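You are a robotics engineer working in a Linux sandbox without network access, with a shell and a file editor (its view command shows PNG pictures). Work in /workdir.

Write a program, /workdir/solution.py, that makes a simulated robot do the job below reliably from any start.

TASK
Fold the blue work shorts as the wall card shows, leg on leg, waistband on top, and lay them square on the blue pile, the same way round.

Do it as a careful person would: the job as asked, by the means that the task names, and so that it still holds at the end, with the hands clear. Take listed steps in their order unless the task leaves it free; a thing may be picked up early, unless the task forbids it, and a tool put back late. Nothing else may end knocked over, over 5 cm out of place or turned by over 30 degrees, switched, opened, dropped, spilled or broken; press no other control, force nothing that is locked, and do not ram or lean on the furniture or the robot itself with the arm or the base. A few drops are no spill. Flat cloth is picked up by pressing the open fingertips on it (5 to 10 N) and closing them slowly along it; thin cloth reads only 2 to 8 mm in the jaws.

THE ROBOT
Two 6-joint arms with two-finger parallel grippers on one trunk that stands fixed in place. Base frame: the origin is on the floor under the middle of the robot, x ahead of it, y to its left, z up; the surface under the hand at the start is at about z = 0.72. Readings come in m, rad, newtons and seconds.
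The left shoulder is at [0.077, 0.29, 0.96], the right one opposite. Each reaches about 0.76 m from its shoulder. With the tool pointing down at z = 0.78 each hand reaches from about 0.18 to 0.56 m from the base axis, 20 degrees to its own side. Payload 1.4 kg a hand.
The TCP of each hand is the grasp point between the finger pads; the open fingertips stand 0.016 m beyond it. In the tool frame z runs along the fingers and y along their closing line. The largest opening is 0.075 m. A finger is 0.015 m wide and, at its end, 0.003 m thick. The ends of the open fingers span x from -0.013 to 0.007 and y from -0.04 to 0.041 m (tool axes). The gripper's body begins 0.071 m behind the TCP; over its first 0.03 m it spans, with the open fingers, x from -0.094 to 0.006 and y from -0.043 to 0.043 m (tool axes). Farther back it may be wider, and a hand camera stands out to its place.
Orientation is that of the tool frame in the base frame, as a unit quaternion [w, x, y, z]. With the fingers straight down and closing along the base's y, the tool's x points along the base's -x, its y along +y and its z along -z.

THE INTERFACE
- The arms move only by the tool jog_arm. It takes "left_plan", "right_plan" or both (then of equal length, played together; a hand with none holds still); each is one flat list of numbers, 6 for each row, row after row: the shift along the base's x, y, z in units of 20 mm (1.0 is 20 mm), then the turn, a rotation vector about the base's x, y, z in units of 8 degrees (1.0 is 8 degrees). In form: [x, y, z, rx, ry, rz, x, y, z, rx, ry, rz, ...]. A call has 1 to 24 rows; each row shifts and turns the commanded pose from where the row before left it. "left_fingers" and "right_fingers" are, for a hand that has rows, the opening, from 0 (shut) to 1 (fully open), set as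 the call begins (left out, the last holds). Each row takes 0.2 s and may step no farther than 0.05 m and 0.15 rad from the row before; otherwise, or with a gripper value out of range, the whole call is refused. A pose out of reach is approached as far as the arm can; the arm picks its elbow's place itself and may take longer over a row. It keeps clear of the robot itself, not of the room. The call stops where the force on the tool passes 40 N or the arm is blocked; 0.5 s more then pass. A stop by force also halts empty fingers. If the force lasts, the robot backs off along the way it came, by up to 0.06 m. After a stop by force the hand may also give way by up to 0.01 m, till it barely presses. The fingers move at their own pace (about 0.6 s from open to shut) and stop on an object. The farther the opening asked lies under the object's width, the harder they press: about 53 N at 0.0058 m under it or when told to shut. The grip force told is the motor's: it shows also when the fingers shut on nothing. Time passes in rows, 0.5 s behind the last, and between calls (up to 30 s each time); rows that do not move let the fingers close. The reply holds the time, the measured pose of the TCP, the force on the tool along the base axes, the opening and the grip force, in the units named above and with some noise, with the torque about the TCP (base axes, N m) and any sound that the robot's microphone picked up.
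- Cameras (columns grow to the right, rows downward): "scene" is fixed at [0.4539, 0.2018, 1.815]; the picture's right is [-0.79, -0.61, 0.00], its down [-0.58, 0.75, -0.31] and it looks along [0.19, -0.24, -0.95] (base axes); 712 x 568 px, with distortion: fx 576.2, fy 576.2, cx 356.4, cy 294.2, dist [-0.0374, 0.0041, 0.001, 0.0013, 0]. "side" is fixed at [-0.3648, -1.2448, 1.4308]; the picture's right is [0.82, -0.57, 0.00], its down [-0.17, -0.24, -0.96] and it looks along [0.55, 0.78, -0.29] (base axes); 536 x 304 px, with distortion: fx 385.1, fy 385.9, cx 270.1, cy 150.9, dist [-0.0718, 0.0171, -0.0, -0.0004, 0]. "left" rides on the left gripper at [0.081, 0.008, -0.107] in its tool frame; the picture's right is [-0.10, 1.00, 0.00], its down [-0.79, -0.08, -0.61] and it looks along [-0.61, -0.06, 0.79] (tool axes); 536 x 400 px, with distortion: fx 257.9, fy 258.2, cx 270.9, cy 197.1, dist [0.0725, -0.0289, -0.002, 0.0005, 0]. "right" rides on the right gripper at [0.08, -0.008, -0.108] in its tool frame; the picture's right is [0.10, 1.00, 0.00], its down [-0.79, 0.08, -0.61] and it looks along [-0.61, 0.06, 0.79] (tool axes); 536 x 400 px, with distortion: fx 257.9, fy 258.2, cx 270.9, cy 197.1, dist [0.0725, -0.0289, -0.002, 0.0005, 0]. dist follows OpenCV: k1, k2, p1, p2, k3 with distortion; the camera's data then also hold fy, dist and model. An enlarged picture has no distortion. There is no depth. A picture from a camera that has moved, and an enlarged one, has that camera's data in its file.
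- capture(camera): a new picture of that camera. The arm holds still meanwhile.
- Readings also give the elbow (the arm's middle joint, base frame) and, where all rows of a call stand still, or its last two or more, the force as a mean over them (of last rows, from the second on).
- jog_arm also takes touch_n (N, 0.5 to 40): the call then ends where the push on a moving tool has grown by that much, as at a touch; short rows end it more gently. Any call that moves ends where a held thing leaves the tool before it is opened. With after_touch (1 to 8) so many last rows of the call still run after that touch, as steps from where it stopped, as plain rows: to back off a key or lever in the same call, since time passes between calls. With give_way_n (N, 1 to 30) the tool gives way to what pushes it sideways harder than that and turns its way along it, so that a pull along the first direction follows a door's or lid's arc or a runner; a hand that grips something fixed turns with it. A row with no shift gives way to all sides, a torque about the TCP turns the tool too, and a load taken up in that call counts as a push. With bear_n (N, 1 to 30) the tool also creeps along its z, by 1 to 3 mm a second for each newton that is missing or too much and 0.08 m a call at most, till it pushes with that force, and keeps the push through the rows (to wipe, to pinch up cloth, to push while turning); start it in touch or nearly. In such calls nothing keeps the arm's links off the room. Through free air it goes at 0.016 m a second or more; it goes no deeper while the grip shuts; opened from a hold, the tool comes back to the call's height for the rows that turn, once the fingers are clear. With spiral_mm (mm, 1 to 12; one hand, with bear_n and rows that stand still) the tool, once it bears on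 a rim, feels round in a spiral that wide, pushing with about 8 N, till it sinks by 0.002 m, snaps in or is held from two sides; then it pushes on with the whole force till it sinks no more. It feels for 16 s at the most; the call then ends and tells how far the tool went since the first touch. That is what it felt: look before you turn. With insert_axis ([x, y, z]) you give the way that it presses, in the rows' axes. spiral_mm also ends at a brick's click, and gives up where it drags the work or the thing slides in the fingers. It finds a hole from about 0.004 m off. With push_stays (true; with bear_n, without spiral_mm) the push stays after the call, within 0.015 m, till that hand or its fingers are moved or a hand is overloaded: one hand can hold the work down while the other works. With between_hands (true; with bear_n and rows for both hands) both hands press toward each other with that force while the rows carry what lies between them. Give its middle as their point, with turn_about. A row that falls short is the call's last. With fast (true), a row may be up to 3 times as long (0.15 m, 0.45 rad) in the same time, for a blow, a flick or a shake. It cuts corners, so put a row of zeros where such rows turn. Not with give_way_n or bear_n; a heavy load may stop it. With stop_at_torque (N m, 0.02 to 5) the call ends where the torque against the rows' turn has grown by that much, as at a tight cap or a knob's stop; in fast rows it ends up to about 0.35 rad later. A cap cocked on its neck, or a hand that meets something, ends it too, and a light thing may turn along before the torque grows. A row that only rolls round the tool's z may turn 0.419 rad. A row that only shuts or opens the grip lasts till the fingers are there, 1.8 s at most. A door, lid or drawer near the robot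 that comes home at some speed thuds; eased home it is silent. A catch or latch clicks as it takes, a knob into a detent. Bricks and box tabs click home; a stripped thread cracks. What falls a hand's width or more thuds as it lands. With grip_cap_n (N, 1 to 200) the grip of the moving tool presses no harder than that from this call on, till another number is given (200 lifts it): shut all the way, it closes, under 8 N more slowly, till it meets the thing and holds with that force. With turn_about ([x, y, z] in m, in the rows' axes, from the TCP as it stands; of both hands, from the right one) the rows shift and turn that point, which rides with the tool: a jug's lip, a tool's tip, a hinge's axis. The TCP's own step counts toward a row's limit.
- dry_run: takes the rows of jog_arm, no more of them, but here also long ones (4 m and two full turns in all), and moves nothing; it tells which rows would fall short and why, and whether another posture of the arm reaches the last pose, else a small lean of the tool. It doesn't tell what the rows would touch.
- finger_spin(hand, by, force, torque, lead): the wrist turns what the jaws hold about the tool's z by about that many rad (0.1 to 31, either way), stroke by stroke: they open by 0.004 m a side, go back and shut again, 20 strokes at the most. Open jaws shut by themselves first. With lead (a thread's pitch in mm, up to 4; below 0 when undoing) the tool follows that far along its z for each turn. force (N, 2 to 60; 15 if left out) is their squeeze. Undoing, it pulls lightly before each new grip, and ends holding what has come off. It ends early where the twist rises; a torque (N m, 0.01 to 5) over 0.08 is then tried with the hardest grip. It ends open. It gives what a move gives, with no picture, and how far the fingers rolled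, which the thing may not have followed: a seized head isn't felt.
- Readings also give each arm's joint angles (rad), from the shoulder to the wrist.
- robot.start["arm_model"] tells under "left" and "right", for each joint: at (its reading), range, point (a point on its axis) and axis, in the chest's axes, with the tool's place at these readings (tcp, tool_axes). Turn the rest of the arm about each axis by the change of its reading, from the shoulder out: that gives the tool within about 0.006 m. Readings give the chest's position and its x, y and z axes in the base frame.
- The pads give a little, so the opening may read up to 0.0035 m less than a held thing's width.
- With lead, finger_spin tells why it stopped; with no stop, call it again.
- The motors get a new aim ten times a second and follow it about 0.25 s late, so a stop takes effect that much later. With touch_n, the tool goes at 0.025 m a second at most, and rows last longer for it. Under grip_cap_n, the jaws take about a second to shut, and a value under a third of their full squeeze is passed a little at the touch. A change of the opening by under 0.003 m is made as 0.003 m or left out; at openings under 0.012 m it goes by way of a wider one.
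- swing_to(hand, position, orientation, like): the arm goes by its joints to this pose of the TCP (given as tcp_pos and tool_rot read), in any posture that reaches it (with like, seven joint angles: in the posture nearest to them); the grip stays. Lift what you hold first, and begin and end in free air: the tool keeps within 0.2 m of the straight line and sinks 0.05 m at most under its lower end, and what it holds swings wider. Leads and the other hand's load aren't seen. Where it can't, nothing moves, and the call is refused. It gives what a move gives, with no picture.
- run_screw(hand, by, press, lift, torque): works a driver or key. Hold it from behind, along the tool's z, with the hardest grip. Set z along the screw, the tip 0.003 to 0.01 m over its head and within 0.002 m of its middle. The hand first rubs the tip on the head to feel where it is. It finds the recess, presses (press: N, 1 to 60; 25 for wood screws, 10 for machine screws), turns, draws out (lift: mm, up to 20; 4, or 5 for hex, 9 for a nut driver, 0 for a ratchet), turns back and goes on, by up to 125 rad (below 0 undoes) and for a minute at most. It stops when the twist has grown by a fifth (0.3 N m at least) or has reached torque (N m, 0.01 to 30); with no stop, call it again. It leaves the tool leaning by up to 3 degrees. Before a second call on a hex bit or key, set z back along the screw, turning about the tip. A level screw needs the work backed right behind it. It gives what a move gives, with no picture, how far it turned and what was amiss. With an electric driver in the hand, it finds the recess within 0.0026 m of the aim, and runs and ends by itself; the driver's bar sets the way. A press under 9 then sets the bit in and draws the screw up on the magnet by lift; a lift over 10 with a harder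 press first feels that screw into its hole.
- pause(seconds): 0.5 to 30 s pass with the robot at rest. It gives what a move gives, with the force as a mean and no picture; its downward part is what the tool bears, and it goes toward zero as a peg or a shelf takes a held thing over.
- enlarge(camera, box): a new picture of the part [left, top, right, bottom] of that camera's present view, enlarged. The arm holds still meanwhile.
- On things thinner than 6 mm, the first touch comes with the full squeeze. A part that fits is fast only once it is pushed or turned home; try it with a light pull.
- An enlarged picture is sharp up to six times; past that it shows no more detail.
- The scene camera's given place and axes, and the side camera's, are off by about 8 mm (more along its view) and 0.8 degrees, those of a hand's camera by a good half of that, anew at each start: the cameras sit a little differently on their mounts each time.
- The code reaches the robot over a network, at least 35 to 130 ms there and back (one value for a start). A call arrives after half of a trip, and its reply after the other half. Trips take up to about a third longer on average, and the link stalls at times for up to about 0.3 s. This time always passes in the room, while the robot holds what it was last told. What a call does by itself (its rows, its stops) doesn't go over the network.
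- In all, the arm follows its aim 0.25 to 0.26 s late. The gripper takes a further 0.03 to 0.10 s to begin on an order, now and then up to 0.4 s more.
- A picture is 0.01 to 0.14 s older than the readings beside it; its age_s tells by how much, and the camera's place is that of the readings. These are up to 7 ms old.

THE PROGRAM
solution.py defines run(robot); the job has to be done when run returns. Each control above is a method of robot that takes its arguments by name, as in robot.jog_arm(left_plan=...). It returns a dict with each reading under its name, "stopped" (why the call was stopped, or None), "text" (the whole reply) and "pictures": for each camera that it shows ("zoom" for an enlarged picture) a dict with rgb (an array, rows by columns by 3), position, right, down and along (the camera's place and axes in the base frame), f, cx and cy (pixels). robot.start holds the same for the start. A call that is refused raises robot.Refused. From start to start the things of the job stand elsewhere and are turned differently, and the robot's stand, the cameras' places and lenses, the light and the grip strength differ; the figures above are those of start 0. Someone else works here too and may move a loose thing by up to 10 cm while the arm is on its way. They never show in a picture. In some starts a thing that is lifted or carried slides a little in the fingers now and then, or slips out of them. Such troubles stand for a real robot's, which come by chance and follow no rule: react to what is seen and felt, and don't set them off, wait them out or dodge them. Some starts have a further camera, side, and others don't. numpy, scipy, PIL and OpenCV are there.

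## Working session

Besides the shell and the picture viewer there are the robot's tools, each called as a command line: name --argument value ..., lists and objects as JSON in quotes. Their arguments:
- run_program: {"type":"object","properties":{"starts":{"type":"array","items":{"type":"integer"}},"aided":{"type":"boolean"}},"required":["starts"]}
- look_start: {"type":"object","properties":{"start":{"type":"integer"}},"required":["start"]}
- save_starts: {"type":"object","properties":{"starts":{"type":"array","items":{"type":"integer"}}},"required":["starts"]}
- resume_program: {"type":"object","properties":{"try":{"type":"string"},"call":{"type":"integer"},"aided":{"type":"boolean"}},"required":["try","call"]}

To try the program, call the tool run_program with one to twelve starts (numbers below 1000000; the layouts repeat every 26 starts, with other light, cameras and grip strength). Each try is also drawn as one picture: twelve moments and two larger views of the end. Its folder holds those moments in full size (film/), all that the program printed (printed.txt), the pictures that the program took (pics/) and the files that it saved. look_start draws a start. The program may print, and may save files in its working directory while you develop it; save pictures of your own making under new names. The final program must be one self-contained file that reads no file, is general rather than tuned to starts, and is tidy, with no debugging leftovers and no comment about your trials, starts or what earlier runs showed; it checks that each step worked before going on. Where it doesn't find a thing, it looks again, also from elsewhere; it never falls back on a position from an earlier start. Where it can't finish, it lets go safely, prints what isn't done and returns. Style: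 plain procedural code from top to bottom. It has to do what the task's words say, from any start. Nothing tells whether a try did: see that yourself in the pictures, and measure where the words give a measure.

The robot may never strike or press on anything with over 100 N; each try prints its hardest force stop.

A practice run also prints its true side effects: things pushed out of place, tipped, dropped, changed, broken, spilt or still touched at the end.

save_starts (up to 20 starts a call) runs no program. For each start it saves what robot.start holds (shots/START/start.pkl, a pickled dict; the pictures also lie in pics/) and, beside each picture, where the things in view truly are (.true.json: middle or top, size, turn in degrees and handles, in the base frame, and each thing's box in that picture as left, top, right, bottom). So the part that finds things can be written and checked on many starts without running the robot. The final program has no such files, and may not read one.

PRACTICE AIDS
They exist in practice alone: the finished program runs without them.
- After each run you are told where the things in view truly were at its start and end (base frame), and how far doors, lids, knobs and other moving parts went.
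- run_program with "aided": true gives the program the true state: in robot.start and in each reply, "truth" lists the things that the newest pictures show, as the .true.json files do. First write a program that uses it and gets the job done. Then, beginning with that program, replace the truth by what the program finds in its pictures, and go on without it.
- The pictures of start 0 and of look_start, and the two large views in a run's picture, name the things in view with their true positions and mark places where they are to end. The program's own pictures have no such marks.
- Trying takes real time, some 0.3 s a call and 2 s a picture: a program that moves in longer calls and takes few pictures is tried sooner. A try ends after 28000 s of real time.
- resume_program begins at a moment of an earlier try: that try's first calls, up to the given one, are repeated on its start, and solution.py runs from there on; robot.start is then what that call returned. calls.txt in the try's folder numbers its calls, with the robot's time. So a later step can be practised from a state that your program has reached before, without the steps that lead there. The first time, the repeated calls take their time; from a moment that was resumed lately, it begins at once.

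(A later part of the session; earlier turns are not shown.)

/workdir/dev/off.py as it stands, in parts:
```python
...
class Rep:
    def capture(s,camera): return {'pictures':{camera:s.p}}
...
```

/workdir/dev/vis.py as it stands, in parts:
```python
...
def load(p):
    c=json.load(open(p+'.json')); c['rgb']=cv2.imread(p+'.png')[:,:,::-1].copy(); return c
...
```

View /workdir/runs/066_start213/film.png

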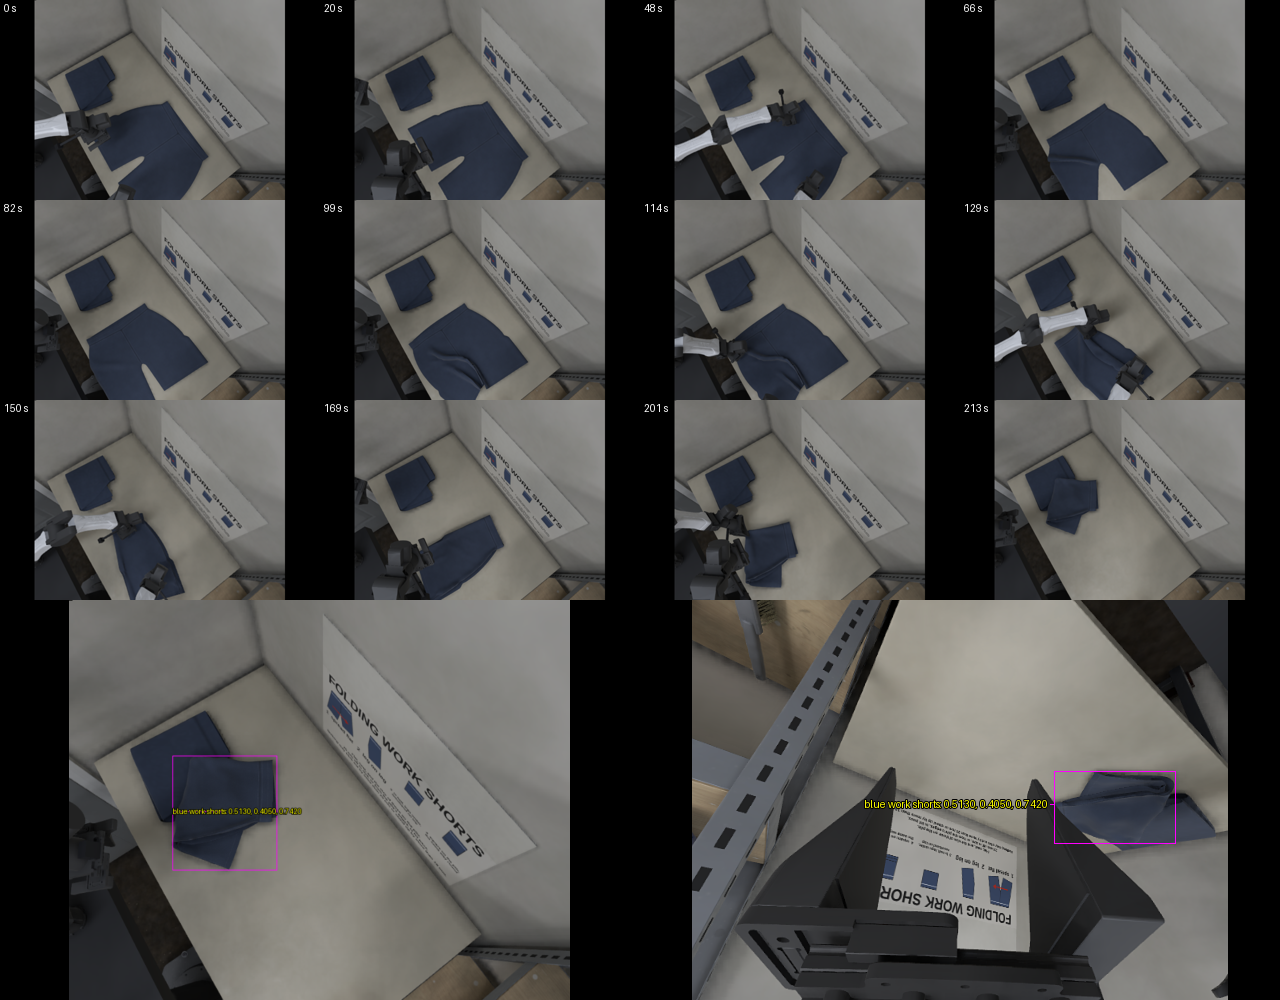

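```bash
cd /workdir && python - <<'EOF'
import cv2,numpy as np,glob
d='runs/066_start213/pics/'
fs=['152_scene','164_scene','165_left','166_right','176_scene','177_left','178_right','180_scene']
ims=[]
for f in fs:
    im=cv2.imread(d+f+'.png'); im=cv2.convertScaleAbs(im,alpha=220/np.percentile(im,95)); im=cv2.resize(im,(500,390)); cv2.putText(im,f,(3,16),0,0.6,(0,0,255),2); ims.append(im)
cv2.imwrite('out/a.png',np.vstack([np.hstack(ims[:4]),np.hstack(ims[4:])]))
EOF
ls runs/066_start213; for d in 063_start31 050_start31 057_start5; do echo $d; awk '/find_pile/{n++} n>6' runs/$d/log.txt | grep -E "fold_in_half|pinch|LAYERS|find_again|find_strip" | tail -18 | cut -c1-170; done
```

```text
calls.txt
film
film.png
pics
printed.txt
solution.py
063_start31
#149 locate find_strip ['s', 'l', 'r'] guess [  0.275   0.238 -11.147] -> [  0.272   0.233 -10.536] agree 0.72 differ 0.00 doubt [0.053 0.024 0.118] n 409
#149 locate find_again ['s', 'l', 'r'] guess [  0.272   0.233 -10.536] -> [  0.276   0.236 -11.032] agree 0.68 differ 0.00 doubt [0.082 0.068 0.266] n 113
#152 pinch        t=203.0 l p=[0.481 0.148 0.716] e=[ 13. -13.  -7.] r=[-3. -2.  0.] z=[ 0.01 -0.14 -0.99] F=[-2.3, 1.4, 10.6] w=0.0065
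#152 pinch        t=203.0 r p=[ 0.439 -0.032  0.732] e=[ 9. 14.  9.] r=[ 2. -2.  0.] z=[ 0.09  0.37 -0.92] F=[-4.5, -3.6, 12.3] w=0.0083
#153 fold_in_half t=204.3 l p=[0.478 0.156 0.783] e=[ -1.  -4. -37.] r=[-1.  1.  1.] z=[ 0.11 -0.13 -0.99] F=[6.2, -1.3, -0.6] w=0.0065
#153 fold_in_half t=204.3 r p=[ 0.436 -0.04   0.796] e=[ -3.   6. -24.] r=[1. 1. 0.] z=[ 0.17  0.32 -0.93] F=[-2.0, -1.2, -1.0] w=0.0078
#154 fold_in_half t=207.4 l p=[0.671 0.095 1.028] e=[ -7.   1. -12.] r=[ 1.  2. -0.] z=[ 0.71 -0.45 -0.54] F=[-8.7, 1.8, -4.1] w=0.0062
#154 fold_in_half t=207.4 r p=[ 0.583 -0.091  1.038] e=[-3.  4. -2.] r=[-0.  1.  1.] z=[ 0.87 -0.04 -0.48] F=[-1.0, -1.9, -0.5] w=0.0065
#155 fold_in_half t=212.4 l p=[0.404 0.23  0.765] e=[ 4. -1.  5.] r=[ 1. -1. -0.] z=[ 0.42 -0.29 -0.86] F=[1.1, -0.6, 2.3] w=0.006
#155 fold_in_half t=212.4 r p=[0.309 0.038 0.767] e=[ 1. -4.  7.] r=[-1. -1.  0.] z=[ 0.59  0.09 -0.8 ] F=[0.5, -0.6, -0.1] w=0.0065
#156 fold_in_half t=213.4 r p=[0.309 0.04  0.767] e=[ 1. -2.  7.] r=[-1. -1. -0.] z=[ 0.59  0.09 -0.81] F=[0.5, -0.1, 0.5] w=0.0455
#157 fold_in_half t=217.0 r p=[0.382 0.079 1.037] e=[ 2. -1.  7.] r=[-0. -1. -0.] z=[ 0.24  0.45 -0.86] F=[2.5, 2.6, 1.3] w=0.0455
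#160 LAYERS hitch [ -52. -351.] B-B' [-32.  31.] A-A' [-15. -23.] B' [  42. -160.] edges [ -53. -499.   36. -478.] heading -24.8 top 0.789
#163 LAYERS hitch [  20. -122.] B-B' [-14.  18.] A-A' [-15. -23.] B' [  42. -163.] edges [ -45. -252.   75. -260.] heading -45.7 top 0.824
#166 LAYERS hitch [ 16. -38.] B-B' [-15.   7.] A-A' [-15. -23.] B' [  41. -164.] edges [ -28. -189.   86. -180.] heading -36.1 top 0.823
#183 LAYERS hitch [-207. -111.] B-B' [-19. -15.] A-A' [-17. -20.] B' [  43. -161.] edges [ -2. -11.   7.  13.] heading 2.1 top 0.778
050_start31
#140 locate find_strip ['s', 'l', 'r'] guess [  0.271   0.234 -10.14 ] -> [ 0.27   0.232 -9.962] agree 0.77 differ 0.00 doubt [0.056 0.019 0.099] n 398
#143 pinch        t=195.9 l p=[0.487 0.15  0.716] e=[ 18. -11.  -7.] r=[-3. -3.  0.] z=[ 0.04 -0.14 -0.99] F=[-1.9, 2.0, 11.0] w=0.0086
#143 pinch        t=195.9 r p=[ 0.444 -0.036  0.732] e=[ 7. 10.  9.] r=[ 2. -1.  0.] z=[ 0.07  0.37 -0.93] F=[-2.7, -2.9, 11.4] w=0.0088
#144 fold_in_half t=197.2 l p=[0.483 0.156 0.782] e=[  2.  -5. -38.] r=[-1.  1.  1.] z=[ 0.11 -0.12 -0.99] F=[3.6, -1.4, -1.4] w=0.0086
#144 fold_in_half t=197.2 r p=[ 0.441 -0.041  0.797] e=[ -4.   5. -23.] r=[0. 1. 1.] z=[ 0.17  0.32 -0.93] F=[0.8, 0.3, -1.4] w=0.0083
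#145 fold_in_half t=200.5 l p=[0.669 0.095 1.027] e=[ -9.   1. -13.] r=[1. 2. 0.] z=[ 0.71 -0.45 -0.54] F=[-0.5, -0.5, -0.4] w=0.0083
#145 fold_in_half t=200.5 r p=[ 0.584 -0.092  1.039] e=[-1.  3. -1.] r=[0. 1. 0.] z=[ 0.87 -0.04 -0.49] F=[2.9, 2.5, -0.2] w=0.0078
#146 fold_in_half t=205.4 l p=[0.401 0.23  0.763] e=[ 1. -0.  3.] r=[ 0. -1. -0.] z=[ 0.42 -0.29 -0.86] F=[0.2, 0.2, -0.3] w=0.0083
#146 fold_in_half t=205.4 r p=[0.311 0.038 0.764] e=[ 3. -4.  4.] r=[-1. -1. -0.] z=[ 0.58  0.08 -0.81] F=[-0.1, -1.0, 1.4] w=0.0075
#147 fold_in_half t=206.5 r p=[0.31  0.039 0.763] e=[ 3. -3.  3.] r=[-1. -0. -0.] z=[ 0.58  0.09 -0.81] F=[-0.6, -1.2, 0.4] w=0.0445
#148 fold_in_half t=210.0 r p=[0.383 0.079 1.036] e=[ 3. -1.  6.] r=[-0. -0. -1.] z=[ 0.24  0.45 -0.86] F=[5.6, 4.5, 4.3] w=0.0445
#151 LAYERS hitch [ -55. -351.] B-B' [-13.  23.] A-A' [-14. -10.] B' [  49. -159.] edges [ -32. -508.   23. -472.] heading -18.1 top 0.793
#154 LAYERS hitch [  24. -124.] B-B' [-12.  22.] A-A' [-15. -11.] B' [  49. -160.] edges [ -36. -256.   66. -255.] heading -42.6 top 0.836
#157 LAYERS hitch [ 30. -38.] B-B' [-12.  20.] A-A' [-14. -11.] B' [  46. -163.] edges [ -10. -193.   83. -173.] heading -34.3 top 0.831
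#175 LAYERS hitch [-211. -112.] B-B' [-16.  -4.] A-A' [-16.  -9.] B' [  48. -161.] edges [12. -6.  2.  8.] heading 2.9 top 0.782
057_start5
INDUCED MISS fold_in_half right
#143 pinch        t=185.1 l p=[0.486 0.151 0.718] e=[ 12. -12.  -5.] r=[-3. -2.  0.] z=[ 0.01 -0.14 -0.99] F=[-3.6, 1.1, 12.2] w=0.0083
#143 pinch        t=185.1 r p=[ 0.43  -0.122  0.726] e=[-2.  6.  3.] r=[ 1.  1. -0.] z=[ 0.05  0.35 -0.93] F=[-5.6, -2.5, 11.8] w=0.0
#144 pinch        t=186.4 r p=[ 0.463 -0.128  0.73 ] e=[31. -1.  7.] r=[-1. -5. -1.] z=[ 0.16  0.32 -0.93] F=[1.5, -3.0, 9.2] w=0.0743
#149 locate find_strip ['s', 'l', 'r'] guess [  0.283   0.242 -12.716] -> [  0.298   0.242 -13.657] agree 0.55 differ 0.03 doubt [0.091 0.04  0.217] n 310
#152 pinch        t=196.6 r p=[ 0.458 -0.026  0.732] e=[ 9. 14.  9.] r=[ 2. -1. -0.] z=[ 0.1   0.36 -0.93] F=[-2.6, -2.2, 10.7] w=0.0073
#153 fold_in_half t=197.8 l p=[0.494 0.155 0.781] e=[ -6.  -4. -39.] r=[-1.  2.  0.] z=[ 0.09 -0.13 -0.99] F=[-3.9, 0.4, -0.1] w=0.0078
#153 fold_in_half t=197.8 r p=[ 0.452 -0.036  0.798] e=[  2.   9. -22.] r=[ 1. -0.  1.] z=[ 0.21  0.32 -0.92] F=[4.3, 3.0, -0.8] w=0.0071
#154 fold_in_half t=201.0 l p=[0.673 0.09  1.031] e=[-5. -5. -9.] r=[ 1.  1. -1.] z=[ 0.72 -0.46 -0.52] F=[-9.9, -0.4, -3.9] w=0.0078
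#154 fold_in_half t=201.0 r p=[ 0.579 -0.089  1.033] e=[-6.  4. -7.] r=[ 0.  2. -0.] z=[ 0.87 -0.05 -0.5 ] F=[0.2, 1.2, -0.5] w=0.0066
#155 fold_in_half t=206.4 l p=[0.403 0.227 0.766] e=[ 3. -4.  6.] r=[-0. -1. -1.] z=[ 0.42 -0.31 -0.85] F=[-0.1, -2.0, 0.2] w=0.0053
#155 fold_in_half t=206.4 r p=[0.309 0.042 0.764] e=[ 1. -1.  4.] r=[-0. -1. -1.] z=[ 0.58  0.08 -0.81] F=[0.2, -0.9, 0.0] w=0.0064
#156 fold_in_half t=207.4 r p=[0.307 0.041 0.763] e=[ 0. -2.  3.] r=[-1. -0. -1.] z=[ 0.58  0.08 -0.81] F=[-0.4, -1.1, 0.7] w=0.0454
#157 fold_in_half t=210.8 r p=[0.379 0.073 1.032] e=[-1. -7.  2.] r=[-1.  0. -1.] z=[ 0.22  0.44 -0.87] F=[-5.5, -5.3, -5.1] w=0.0454
#160 LAYERS hitch [ -53. -355.] B-B' [-9. 34.] A-A' [-11.   2.] B' [  58. -144.] edges [ -56. -511.   25. -480.] heading -26.0 top 0.788
#163 LAYERS hitch [  25. -121.] B-B' [-9. 33.] A-A' [-12.   2.] B' [  57. -145.] edges [ -38. -255.   62. -257.] heading -47.8 top 0.825
#166 LAYERS hitch [ 19. -32.] B-B' [-10.  26.] A-A' [-11.   1.] B' [  56. -146.] edges [ -14. -185.   80. -167.] heading -36.9 top 0.826
#183 LAYERS hitch [-210. -114.] B-B' [-7. 11.] A-A' [-11.   3.] B' [  57. -147.] edges [-9.  5.  0.  7.] heading -0.5 top 0.779
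```

View /workdir/out/a.png

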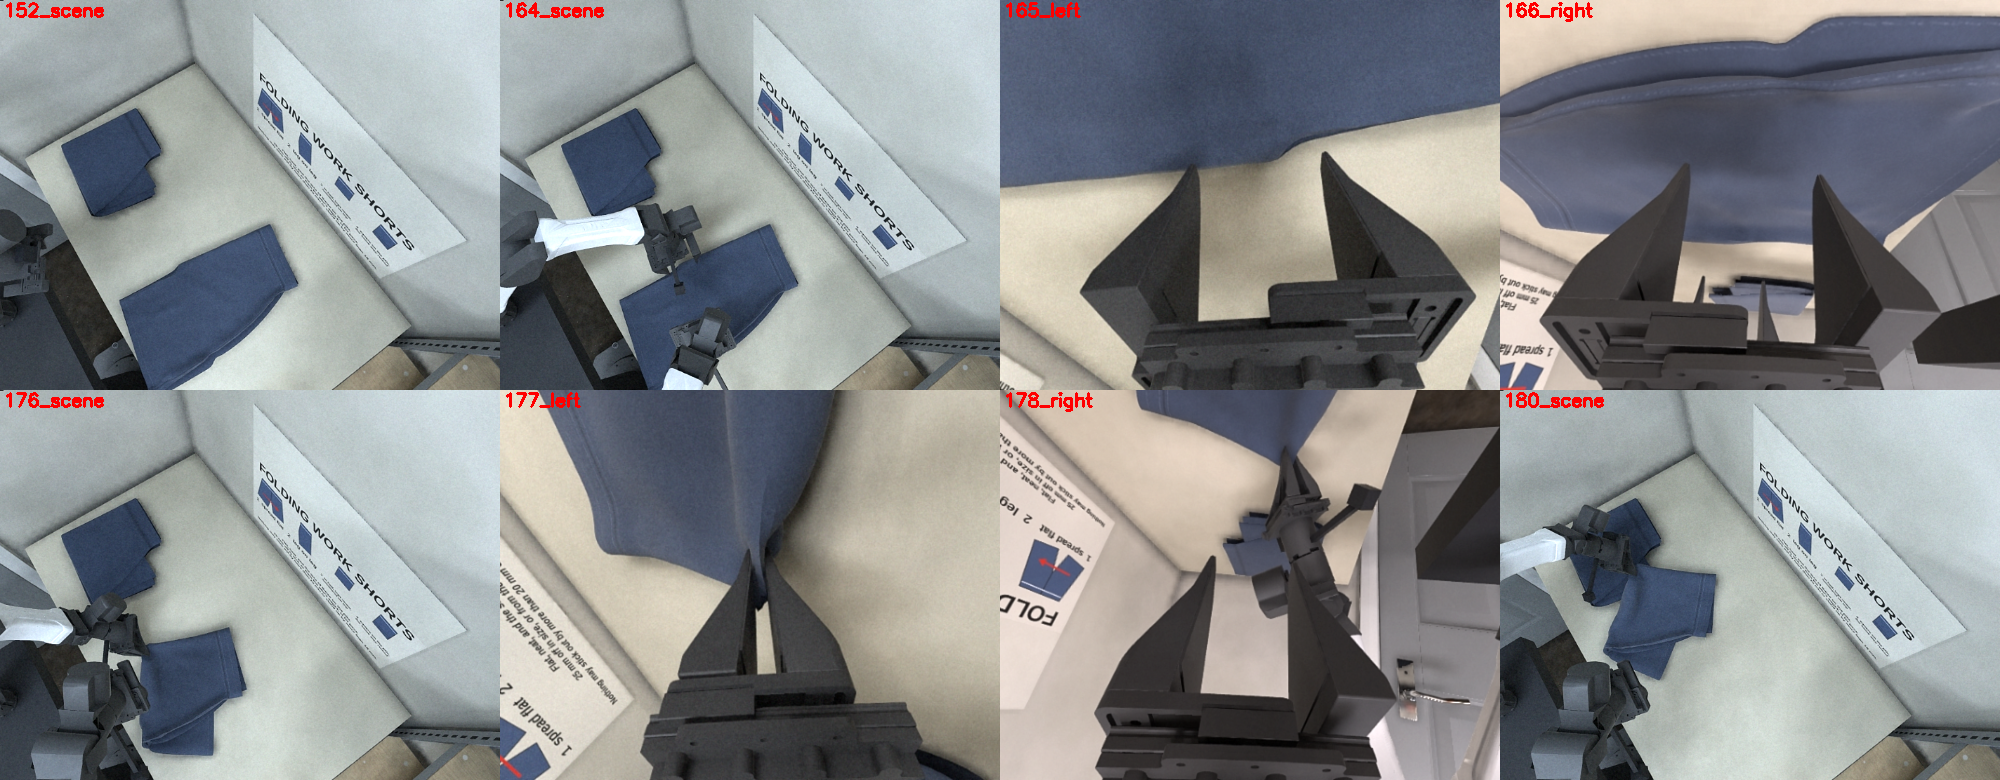

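```bash
cd /workdir && cat > solution.py <<'EOF'
def run(robot):
    print(robot.start['text'])
    for c in ('scene','left','right'):
        r=robot.capture(camera=c)
    print([t for t in r.get('truth') or [] if 'own_corners' in t])
EOF
```

```text
(no output)
```

resume_program --try "066_start213" --call 152 --aided true

```text
start 213: the program ran to its end; ended at 188 s after 3 calls; force stops 0; side effects: work shorts is still touched; picture: runs/067_start213/film.png
truly, at the start (base frame, m): blue work shorts middle [0.548, 0.026, 0.723], its own corners (two of the hem, then the upper outer ends) [[0.315, 0.346, 0.727], [0.306, -0.288, 0.727], [0.787, -0.176, 0.727], [0.792, 0.217, 0.731]], the middle of its top edge [0.79, 0.022, 0.722], 100% lying open; folded blue work shorts middle [0.485, 0.569, 0.744], turned -93.0 degrees
truly, at the end (base frame, m): blue work shorts middle [0.497, 0.054, 0.727], its own corners (two of the hem, then the upper outer ends) [[0.26, -0.047, 0.743], [0.254, -0.074, 0.722], [0.71, -0.042, 0.725], [0.699, -0.039, 0.74]], the middle of its top edge [0.736, 0.146, 0.739], 45% lying open; folded blue work shorts middle [0.485, 0.569, 0.744], turned -93.0 degrees; folded blue work shorts middle [0.464, 0.572, 0.728], turned -96.0 degrees
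t: 187.4
left_tcp_pos: [0.4933, 0.1493, 0.7399]
left_tool_rot: [-0.016, -0.638, 0.766, -0.076]
left_wrist_force: [-1.3, 0.1, 8.6]
left_mean force: [-0.43, 1.33, 9.9]
left_wrist_torque: [0.14, -0.03, -0.02]
left_width: 0.0084
left_grasp_force: 43.2
left_joint angles: [0.195, 0.904, 0.0, 1.546, 0.592, 1.45, 1.592]
left_elbow: [0.2831, 0.256, 1.1231]
right_tcp_pos: [0.4382, -0.0482, 0.7379]
right_tool_rot: [0.115, -0.597, 0.785, 0.119]
right_wrist_force: [-3.4, -1.7, 10.6]
right_mean force: [-2.58, -1.88, 10.39]
right_wrist_torque: [-0.01, -0.02, 0.06]
right_width: 0.0072
right_grasp_force: 39.8
right_joint angles: [0.555, 0.902, 0.0, 1.506, 0.52, 1.312, -0.716]
right_elbow: [0.2529, -0.18, 1.1241]
left joints allow a turn about the tool's z of: [3.84, -0.349]
right joints allow a turn about the tool's z of: [2.793, -1.222]
chest position: [-0.0004, -0.0, 0.9599]
chest axes: [[1.0, 0.0, 0.0004], [0.0, 1.0, 0.0], [-0.0004, 0.0, 1.0]]
[{'name': 'blue work shorts', 'centre': [0.497, 0.054, 0.727], 'corners': [[0.71, -0.042, 0.725], [0.736, 0.146, 0.739], [0.313, 0.204, 0.722], [0.254, -0.074, 0.722]], 'top_z': 0.756, 'own_corners': [[0.26, -0.047, 0.743], [0.254, -0.074, 0.722], [0.71, -0.042, 0.725], [0.699, -0.039, 0.74]], 'lies_open': 0.45, 'neck': [0.736, 0.146, 0.739]}]
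```

resume_program --try "066_start213" --call 154 --aided true

```text
start 213: the program ran to its end; ended at 192 s after 3 calls; force stops 0; side effects: work shorts is still touched; picture: runs/068_start213/film.png
truly, at the start (base frame, m): blue work shorts middle [0.548, 0.026, 0.723], its own corners (two of the hem, then the upper outer ends) [[0.315, 0.346, 0.727], [0.306, -0.288, 0.727], [0.787, -0.176, 0.727], [0.792, 0.217, 0.731]], the middle of its top edge [0.79, 0.022, 0.722], 100% lying open; folded blue work shorts middle [0.485, 0.569, 0.744], turned -93.0 degrees
truly, at the end (base frame, m): blue work shorts middle [0.636, -0.003, 0.933], its own corners (two of the hem, then the upper outer ends) [[0.549, -0.123, 0.861], [0.572, -0.166, 0.862], [0.646, -0.047, 0.773], [0.679, -0.07, 0.81]], the middle of its top edge [0.742, 0.104, 0.805], 12% lying open
t: 191.9
left_tcp_pos: [0.6576, 0.0999, 1.0478]
left_tool_rot: [0.236, -0.438, 0.749, -0.439]
left_wrist_force: [-7.8, -0.1, -4.8]
left_wrist_torque: [0.05, 0.11, -0.06]
left_width: 0.007
left_grasp_force: 33.8
left_joint angles: [0.173, 0.698, 0.0, 1.084, 0.349, 1.248, 1.412]
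left_elbow: [0.2467, 0.2669, 1.1622]
right_tcp_pos: [0.5705, -0.0966, 1.0323]
right_tool_rot: [0.365, -0.513, 0.707, -0.322]
right_wrist_force: [-3.9, -2.2, -1.3]
right_wrist_torque: [-0.03, 0.11, -0.05]
right_width: 0.0061
right_grasp_force: 33.9
right_joint angles: [0.6, 0.511, 0.0, 1.365, 0.37, 2.147, -0.939]
right_elbow: [0.183, -0.2161, 1.19]
left joints allow a turn about the tool's z of: [3.491, -0.524]
right joints allow a turn about the tool's z of: [2.967, -1.047]
chest position: [0.0001, -0.0, 0.9599]
chest axes: [[1.0, 0.0, -0.0001], [0.0, 1.0, 0.0], [0.0001, 0.0, 1.0]]
[{'name': 'blue work shorts', 'centre': [0.637, -0.003, 0.933], 'corners': [[0.573, -0.166, 0.862], [0.75, 0.096, 0.809], [0.668, 0.121, 1.04], [0.548, -0.139, 0.889]], 'top_z': 1.055, 'own_corners': [[0.551, -0.124, 0.861], [0.573, -0.166, 0.862], [0.65, -0.049, 0.774], [0.683, -0.073, 0.812]], 'lies_open': 0.12, 'neck': [0.744, 0.103, 0.806]}]
```

```bash
cd /workdir && cat runs/066_start213/pics/164_scene.json; echo; cat runs/066_start213/pics/166_right.json; ls runs/067_start213/pics; python - <<'EOF'
import cv2,numpy as np,glob,json
def top(f,cx,cy,half=0.3,res=0.0012,z=0.728):
    j=json.load(open(f+'.json')); im=cv2.imread(f+'.png'); im=cv2.convertScaleAbs(im,alpha=230/np.percentile(im,95))
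    n=int(2*half/res); g=half-res*np.arange(n); X,Y=np.meshgrid(cx+g,cy+g,indexing='ij')
    a=(np.c_[X.ravel(),Y.ravel(),np.full(X.size,z)]-j['position'])@np.array([j['right'],j['down'],j['along']]).T
    fl=a[:,:2]/a[:,2:]; r2=(fl**2).sum(1,keepdims=True); d=j.get('dist',[0,0])
    px=(fl*(1+d[0]*r2+d[1]*r2**2)*[j['f'],j.get('fy',j['f'])]+[j['cx'],j['cy']]).reshape(n,n,2).astype(np.float32)
    out=cv2.remap(im,px[...,0],px[...,1],cv2.INTER_CUBIC); to=lambda p:(int((half-(p[1]-cy))/res),int((half-(p[0]-cx))/res))
    for p in ((0.4933,0.1493),(0.4382,-0.0482)): cv2.circle(out,to(p),4,(0,0,255),-1)
    return out
ims=[top('runs/066_start213/pics/152_scene',0.5,0.05),top(sorted(glob.glob('runs/067_start213/pics/*scene.png'))[-1][:-4],0.5,0.05),top('runs/066_start213/pics/176_scene',0.5,0.05)]
B=[cv2.resize(cv2.convertScaleAbs(i,alpha=230/np.percentile(i,95)),(500,380)) for i in map(cv2.imread,[sorted(glob.glob(f'runs/{r}_start213/pics/*{c}.png'))[-1] for r,c in (('067','right'),('068','right'),('068','scene'))])]
cv2.imwrite('out/a.png',np.vstack([np.hstack(ims),np.hstack(B)]))
EOF
```

```text
{"position": [0.5354, -0.0895, 1.8032], "right": [0.8157, -0.5785, 0.0], "down": [-0.5457, -0.7695, -0.3318], "along": [0.192, 0.2707, -0.9433], "f": 539.6, "cx": 356.4, "cy": 294.2, "fy": 539.6, "dist": [-0.0374, 0.0041, 0.001, 0.0013, 0], "model": "radial", "age_s": 0.105}
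{"position": [0.4125, -0.1685, 0.8844], "right": [-0.982, 0.1862, 0.0316], "down": [0.1334, 0.565, 0.8142], "along": [0.1338, 0.8038, -0.5797], "f": 257.9, "cx": 270.9, "cy": 197.1, "fy": 258.2, "dist": [0.0725, -0.0289, -0.002, 0.0005, 0], "model": "radial", "age_s": 0.103}178_scene.json
178_scene.png
179_left.json
179_left.png
180_right.json
180_right.png
```

View /workdir/out/a.png

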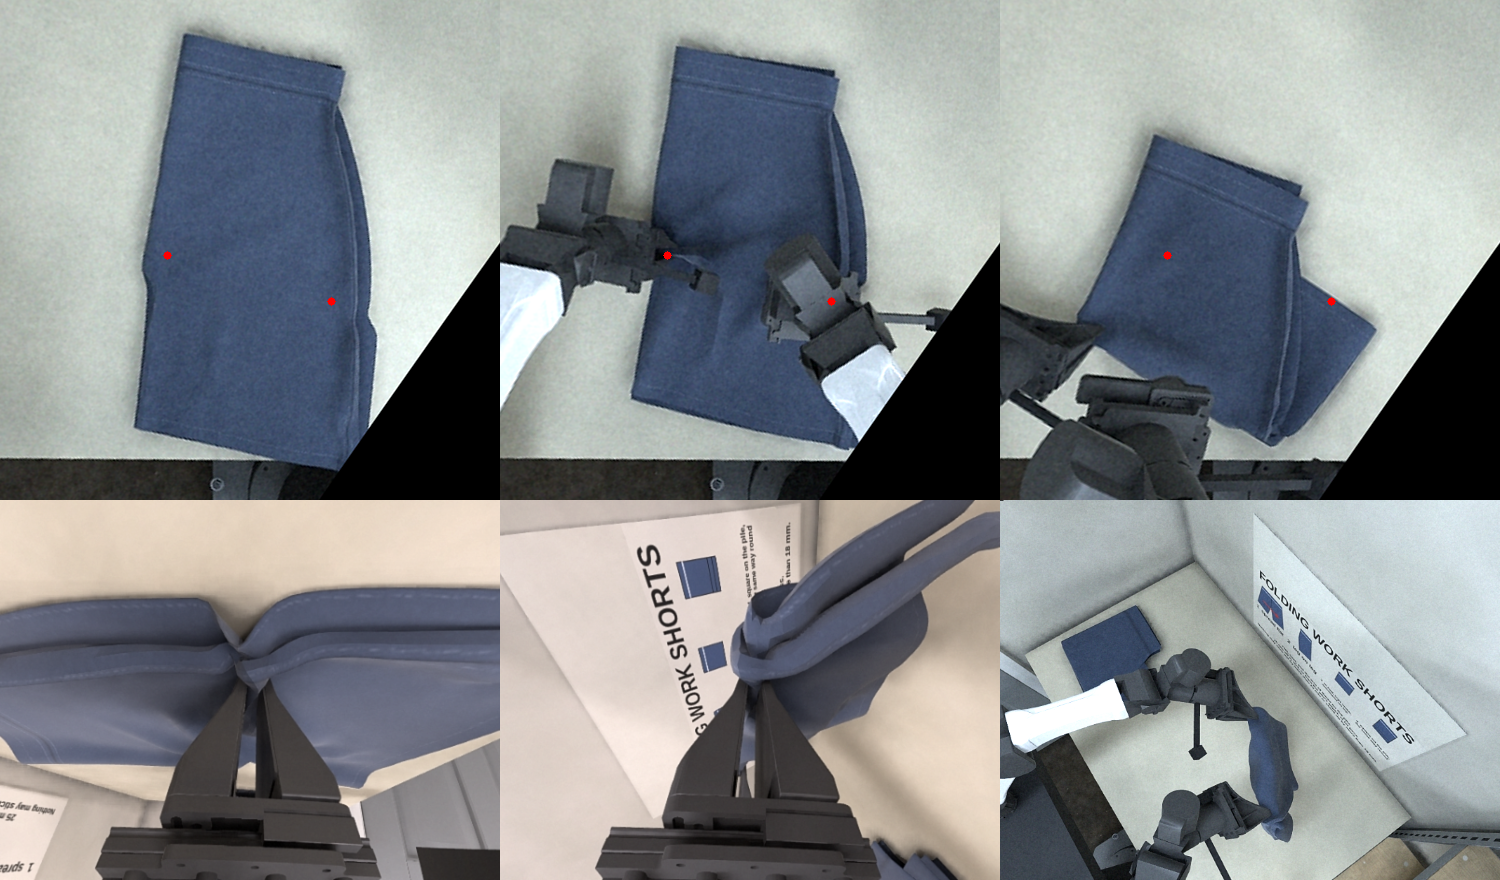

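```bash
cd /workdir && python dev/mk.py final && wc -l solution.py && cmp solution.py /tmp/final_2.py && cat src/a_base.py
```

```text
913 solution.py
"""Fold the work shorts leg on leg, then in half, and lay them square on the pile.

Lengths are metres and angles degrees (joints: radians), in the base frame.
A hand pose is (fingertips, rotation).  A place on the table is (x, y, heading).
"""
import cv2
import numpy as np
from scipy.optimize import least_squares
from scipy.spatial.transform import Rotation

TABLE = 0.72
HANDS = ('left', 'right')
SIDE = {'left': 1, 'right': -1}
JOINTS = [0, 1, 3, 4, 5, 6]     # the entries of the joint readings that move
FINGERTIP = 0.016               # from the TCP to the fingertips
OPEN = 0.02                     # fingers farther apart than this hold no cloth
UP = np.array([0.0, 0.0, 1.0])

# The cut of the shorts: u from the hems to the waistband, v from the middle seam to the left.
LEFT_CUT = np.array([(0.189, 0), (0.183, 0.009), (0.165, 0.0175), (0, 0.035), (0, 0.3185), (0.17, 0.302),
                     (0.192, 0.286), (0.225, 0.284), (0.30, 0.266), (0.37, 0.238), (0.44, 0.198), (0.479, 0.197)])
RIGHT_CUT = LEFT_CUT * (1, -1)
CROTCH, HEM_CORNER = LEFT_CUT[0], LEFT_CUT[4]
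SPREAD_CUT = np.vstack([LEFT_CUT, RIGHT_CUT[:0:-1]])
STRIP_CUT = np.vstack([(0.189, -0.009), (0.17, -0.023), (0, -0.039), RIGHT_CUT[4:], (0.479, -0.005)])
# Folded pairs about their middle, the waistband toward +u: the upper and the lower one of the pile.
FOLDED_CUT = np.array([(0.135, 0.152), (0.131, -0.040), (0.087, -0.043), (0.062, -0.059), (0.061, -0.137),
                       (-0.11, -0.130), (-0.137, -0.119), (-0.129, 0.157)])
LOWER_CUT = np.array([(0.125, 0.150), (0.125, -0.039), (0.087, -0.040), (0.06, -0.056), (0.053, -0.151),
                      (-0.05, -0.145), (-0.11, -0.134), (-0.146, -0.110), (-0.133, 0.155)])
# The shorts as they come out of the second fold.
PACKET_CUT = np.array([(0.143, 0.160), (0.141, 0.09), (0.147, -0.046), (0.09, -0.051), (0.061, -0.068), (0.059, -0.148),
                       (0.02, -0.152), (-0.05, -0.146), (-0.12, -0.128), (-0.137, -0.115), (-0.13, 0.16)])
# A shape is a list of layers: (outline, height over the table).
SPREAD = [(SPREAD_CUT, 0.002), (SPREAD_CUT, 0.008)]
STRIP = [(STRIP_CUT, 0.003), (STRIP_CUT, 0.013)]
PACKET = [(PACKET_CUT, 0.006), (PACKET_CUT, 0.016)]
PILE = [(FOLDED_CUT, 0.030), (LOWER_CUT, 0.008)]
FULL_PILE = PILE + [(PACKET_CUT, 0.036), (PACKET_CUT, 0.052)]

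state = {}


class Trouble(Exception):
    """A step can't be done."""


class Slip(Trouble):
    """The cloth has left the fingers."""


# ---------------------------------------------------------------- geometry

def turned(vector):
    return Rotation.from_rotvec(vector).as_matrix()


def spin(angle):
    c, s = np.cos(np.radians(angle)), np.sin(np.radians(angle))
    return np.array([[c, -s], [s, c]])


def direction(vector):
    return np.degrees(np.arctan2(vector[1], vector[0]))


def on_table(place, points):
    """Points of a thing that lies at this place, in the base frame."""
    return np.asarray(points) @ spin(place[2]).T + place[:2]


def in_own(place, points):
    return (np.asarray(points) - place[:2]) @ spin(place[2])


def placed(point, spot, heading):
    """The place of a thing that has its own point at this spot."""
    return np.r_[spot - spin(heading) @ point, heading]


def outside(outline, points):
    """How far each point lies outside an outline (below 0: inside)."""
    sides = np.roll(outline, -1, 0) - outline
    d = points[:, None] - outline
    along = np.clip((d * sides).sum(2) / (sides * sides).sum(1), 0, 1)
    distance = np.sqrt(((d - along[..., None] * sides) ** 2).sum(2).min(1))
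    spans = (d[..., 1] < 0) != (d[..., 1] < sides[:, 1])
    before = (d[..., 0] * sides[:, 1] - d[..., 1] * sides[:, 0]) * np.sign(sides[:, 1]) < 0
    return np.where((spans & before).sum(1) % 2, -distance, distance)


def rim(outline):
    """Points a centimetre apart along an outline, and the outward normals there."""
    points, normals = [], []
    for a, b in zip(outline, np.roll(outline, -1, 0)):
        length = np.linalg.norm(b - a)
        n = max(1, round(length / 0.01))
        points += [a + (b - a) * (k + 0.5) / n for k in range(n)]
        normals += [spin(90) @ (b - a) / length] * n
    points, normals = np.array(points), np.array(normals)
    return points, normals * np.sign(outside(outline, points + 0.001 * normals))[:, None]


# ---------------------------------------------------------------- the arms

def forward(hand, q):
    """The TCP and the tool's rotation at these joint angles, with each joint's point and axis."""
    model = state['model'][hand]
    rotation, shift, points, axes = np.eye(3), state['chest'], [], []
    for angle, j in zip(q, JOINTS):
        point, axis = np.array(model['point'][j]), np.array(model['axis'][j])
        points.append(rotation @ point + shift)
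        axes.append(rotation @ axis)
        step = cv2.Rodrigues(axis / np.linalg.norm(axis) * (angle - model['at'][j]))[0]
        shift, rotation = shift + rotation @ (point - step @ point), rotation @ step
    return rotation @ model['tcp'] + shift, rotation @ np.transpose(model['tool_axes']), np.array(points), np.array(axes)


def inverse(hand, tips, tool, q):
    """The joint readings near q that bring a hand to a true pose, and whether the arm takes them with ease."""
    for _ in range(15):
        tcp, rotation, points, axes = forward(hand, q + state['errors'][hand][:6])
        error = np.r_[tips - FINGERTIP * tool[:, 2] - tcp, 0.2 * Rotation.from_matrix(tool @ rotation.T).as_rotvec()]
        if np.linalg.norm(error) < 0.001:
            break
        slope = np.vstack([np.cross(axes, tcp - points).T, 0.2 * axes.T])
        change = slope.T @ np.linalg.solve(slope @ slope.T + 1e-4 * np.eye(6), error)
        q = q + change * min(1, 0.4 / np.abs(change).max())
        q[2] = max(q[2], 0.5)
    low, high = np.array(state['model'][hand]['range'])[JOINTS].T
    low[2] = 0.65               # a straighter elbow is weak
    return q, np.linalg.norm(error) < 0.002 and (q > low + 0.06).all() and (q < high - 0.06).all()


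def misreading(hand, q, offsets):
    """The rotation and shift that take a pose as read at q to where it truly is."""
    read_at, read_tool = forward(hand, q)[:2]
    true_at, true_tool = forward(hand, q + offsets)[:2]
    rotation = true_tool @ read_tool.T
    return rotation, true_at - rotation @ read_at


def joints(hand):
    return np.array(state['reply'][hand + '_joint angles'])[JOINTS]


def as_read(hand):
    w, x, y, z = state['reply'][hand + '_tool_rot']
    return np.array(state['reply'][hand + '_tcp_pos']), Rotation.from_quat([x, y, z, w]).as_matrix()


def where(hand):
    """The true pose of a hand."""
    tcp, tool = as_read(hand)
    rotation, shift = misreading(hand, joints(hand), state['errors'][hand][:6])
    return rotation @ (tcp + FINGERTIP * tool[:, 2]) + shift, rotation @ tool


def take_stock(hands):
    """Count the next move from where the hands are, so that it makes up for their trailing."""
    for hand in hands:
        state['aim'][hand], state['command'][hand] = where(hand), as_read(hand)


def leant(tool, angle, heading):
    """Swing the fingers toward a heading."""
    return turned(np.radians(angle) * np.r_[spin(heading) @ (0, -1), 0]) @ tool


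def pose(spot, height, yaw, *leans):
    """A hand pose over a spot, with any number of leans (angle, heading)."""
    tool = turned(np.radians(yaw) * UP) @ np.diag([-1.0, 1.0, -1.0])
    for angle, heading in leans:
        tool = leant(tool, angle, heading)
    return np.r_[spot, TABLE + height], tool


def within_reach(hand, tips, tool):
    """The pose with the fingers swung away from the shoulder by as much as the arm needs to reach it."""
    outward = direction(tips[:2] - state['model'][hand]['point'][0][:2])
    for angle in range(0, 70, 3):
        if inverse(hand, tips, leant(tool, angle, outward), joints(hand))[1]:
            return tips, leant(tool, angle, outward)
    return tips, tool


def raised(poses, height):
    return {hand: (tips + height * UP, tool) for hand, (tips, tool) in poses.items()}


def shifted(poses, shifts):
    return {hand: (tips + shifts[hand], tool) for hand, (tips, tool) in poses.items()}


def aimed(hands):
    return {hand: state['aim'][hand] for hand in hands}


def width(hand):
    return state['reply'][hand + '_width']


def move(way, step=0.045, fingers=None, **options):
    """Take the hands through a list of {hand: pose}; tell whether they got to the last one."""
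    hands = list(way[0])
    poses = {hand: [state['aim'][hand]] for hand in hands}
    for goal in way:
        start = {hand: poses[hand][-1] for hand in hands}
        goal = {hand: within_reach(hand, *goal[hand]) for hand in hands}
        shift = {hand: goal[hand][0] - start[hand][0] for hand in hands}
        turn = {hand: Rotation.from_matrix(goal[hand][1] @ start[hand][1].T).as_rotvec() for hand in hands}
        n = int(max(max(np.linalg.norm(shift[hand]) / step, np.linalg.norm(turn[hand]) / 0.125) for hand in hands)) + 1
        for hand in hands:
            poses[hand] += [(start[hand][0] + shift[hand] * k / n, turned(turn[hand] * k / n) @ start[hand][1])
                            for k in range(1, n + 1)]
    for first in range(1, len(poses[hands[0]]), 24):
        plans = dict(options)
        for hand in hands:
            q, offsets, rows = joints(hand), state['errors'][hand][:6], []
            for tips, tool in poses[hand][first:first + 24]:
                q = inverse(hand, tips, tool, q)[0]
                rotation, shift = misreading(hand, q, offsets)
                last_tcp, last_tool = state['command'][hand]
                row_shift = rotation.T @ (tips - FINGERTIP * tool[:, 2] - shift) - last_tcp
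                row_turn = Rotation.from_matrix(rotation.T @ tool @ last_tool.T).as_rotvec()
                row_shift *= min(1, 0.049 / (np.linalg.norm(row_shift) + 1e-9))
                row_turn *= min(1, 0.148 / (np.linalg.norm(row_turn) + 1e-9))
                rows += [*(row_shift / 0.02), *(np.degrees(row_turn) / 8)]
                state['aim'][hand] = tips, tool
                state['command'][hand] = last_tcp + row_shift, turned(row_turn) @ last_tool
            plans[hand + '_plan'] = [float(value) for value in rows]
            if fingers is not None:
                plans[hand + '_fingers'] = fingers
        state['reply'] = state['robot'].jog_arm(**plans)
        short = max(np.linalg.norm(where(hand)[0] - state['aim'][hand][0]) for hand in hands)
        if state['reply']['stopped'] or short > (0.1 if 'bear_n' in options else 0.05):
            take_stock(hands)
            return False
    return True
```

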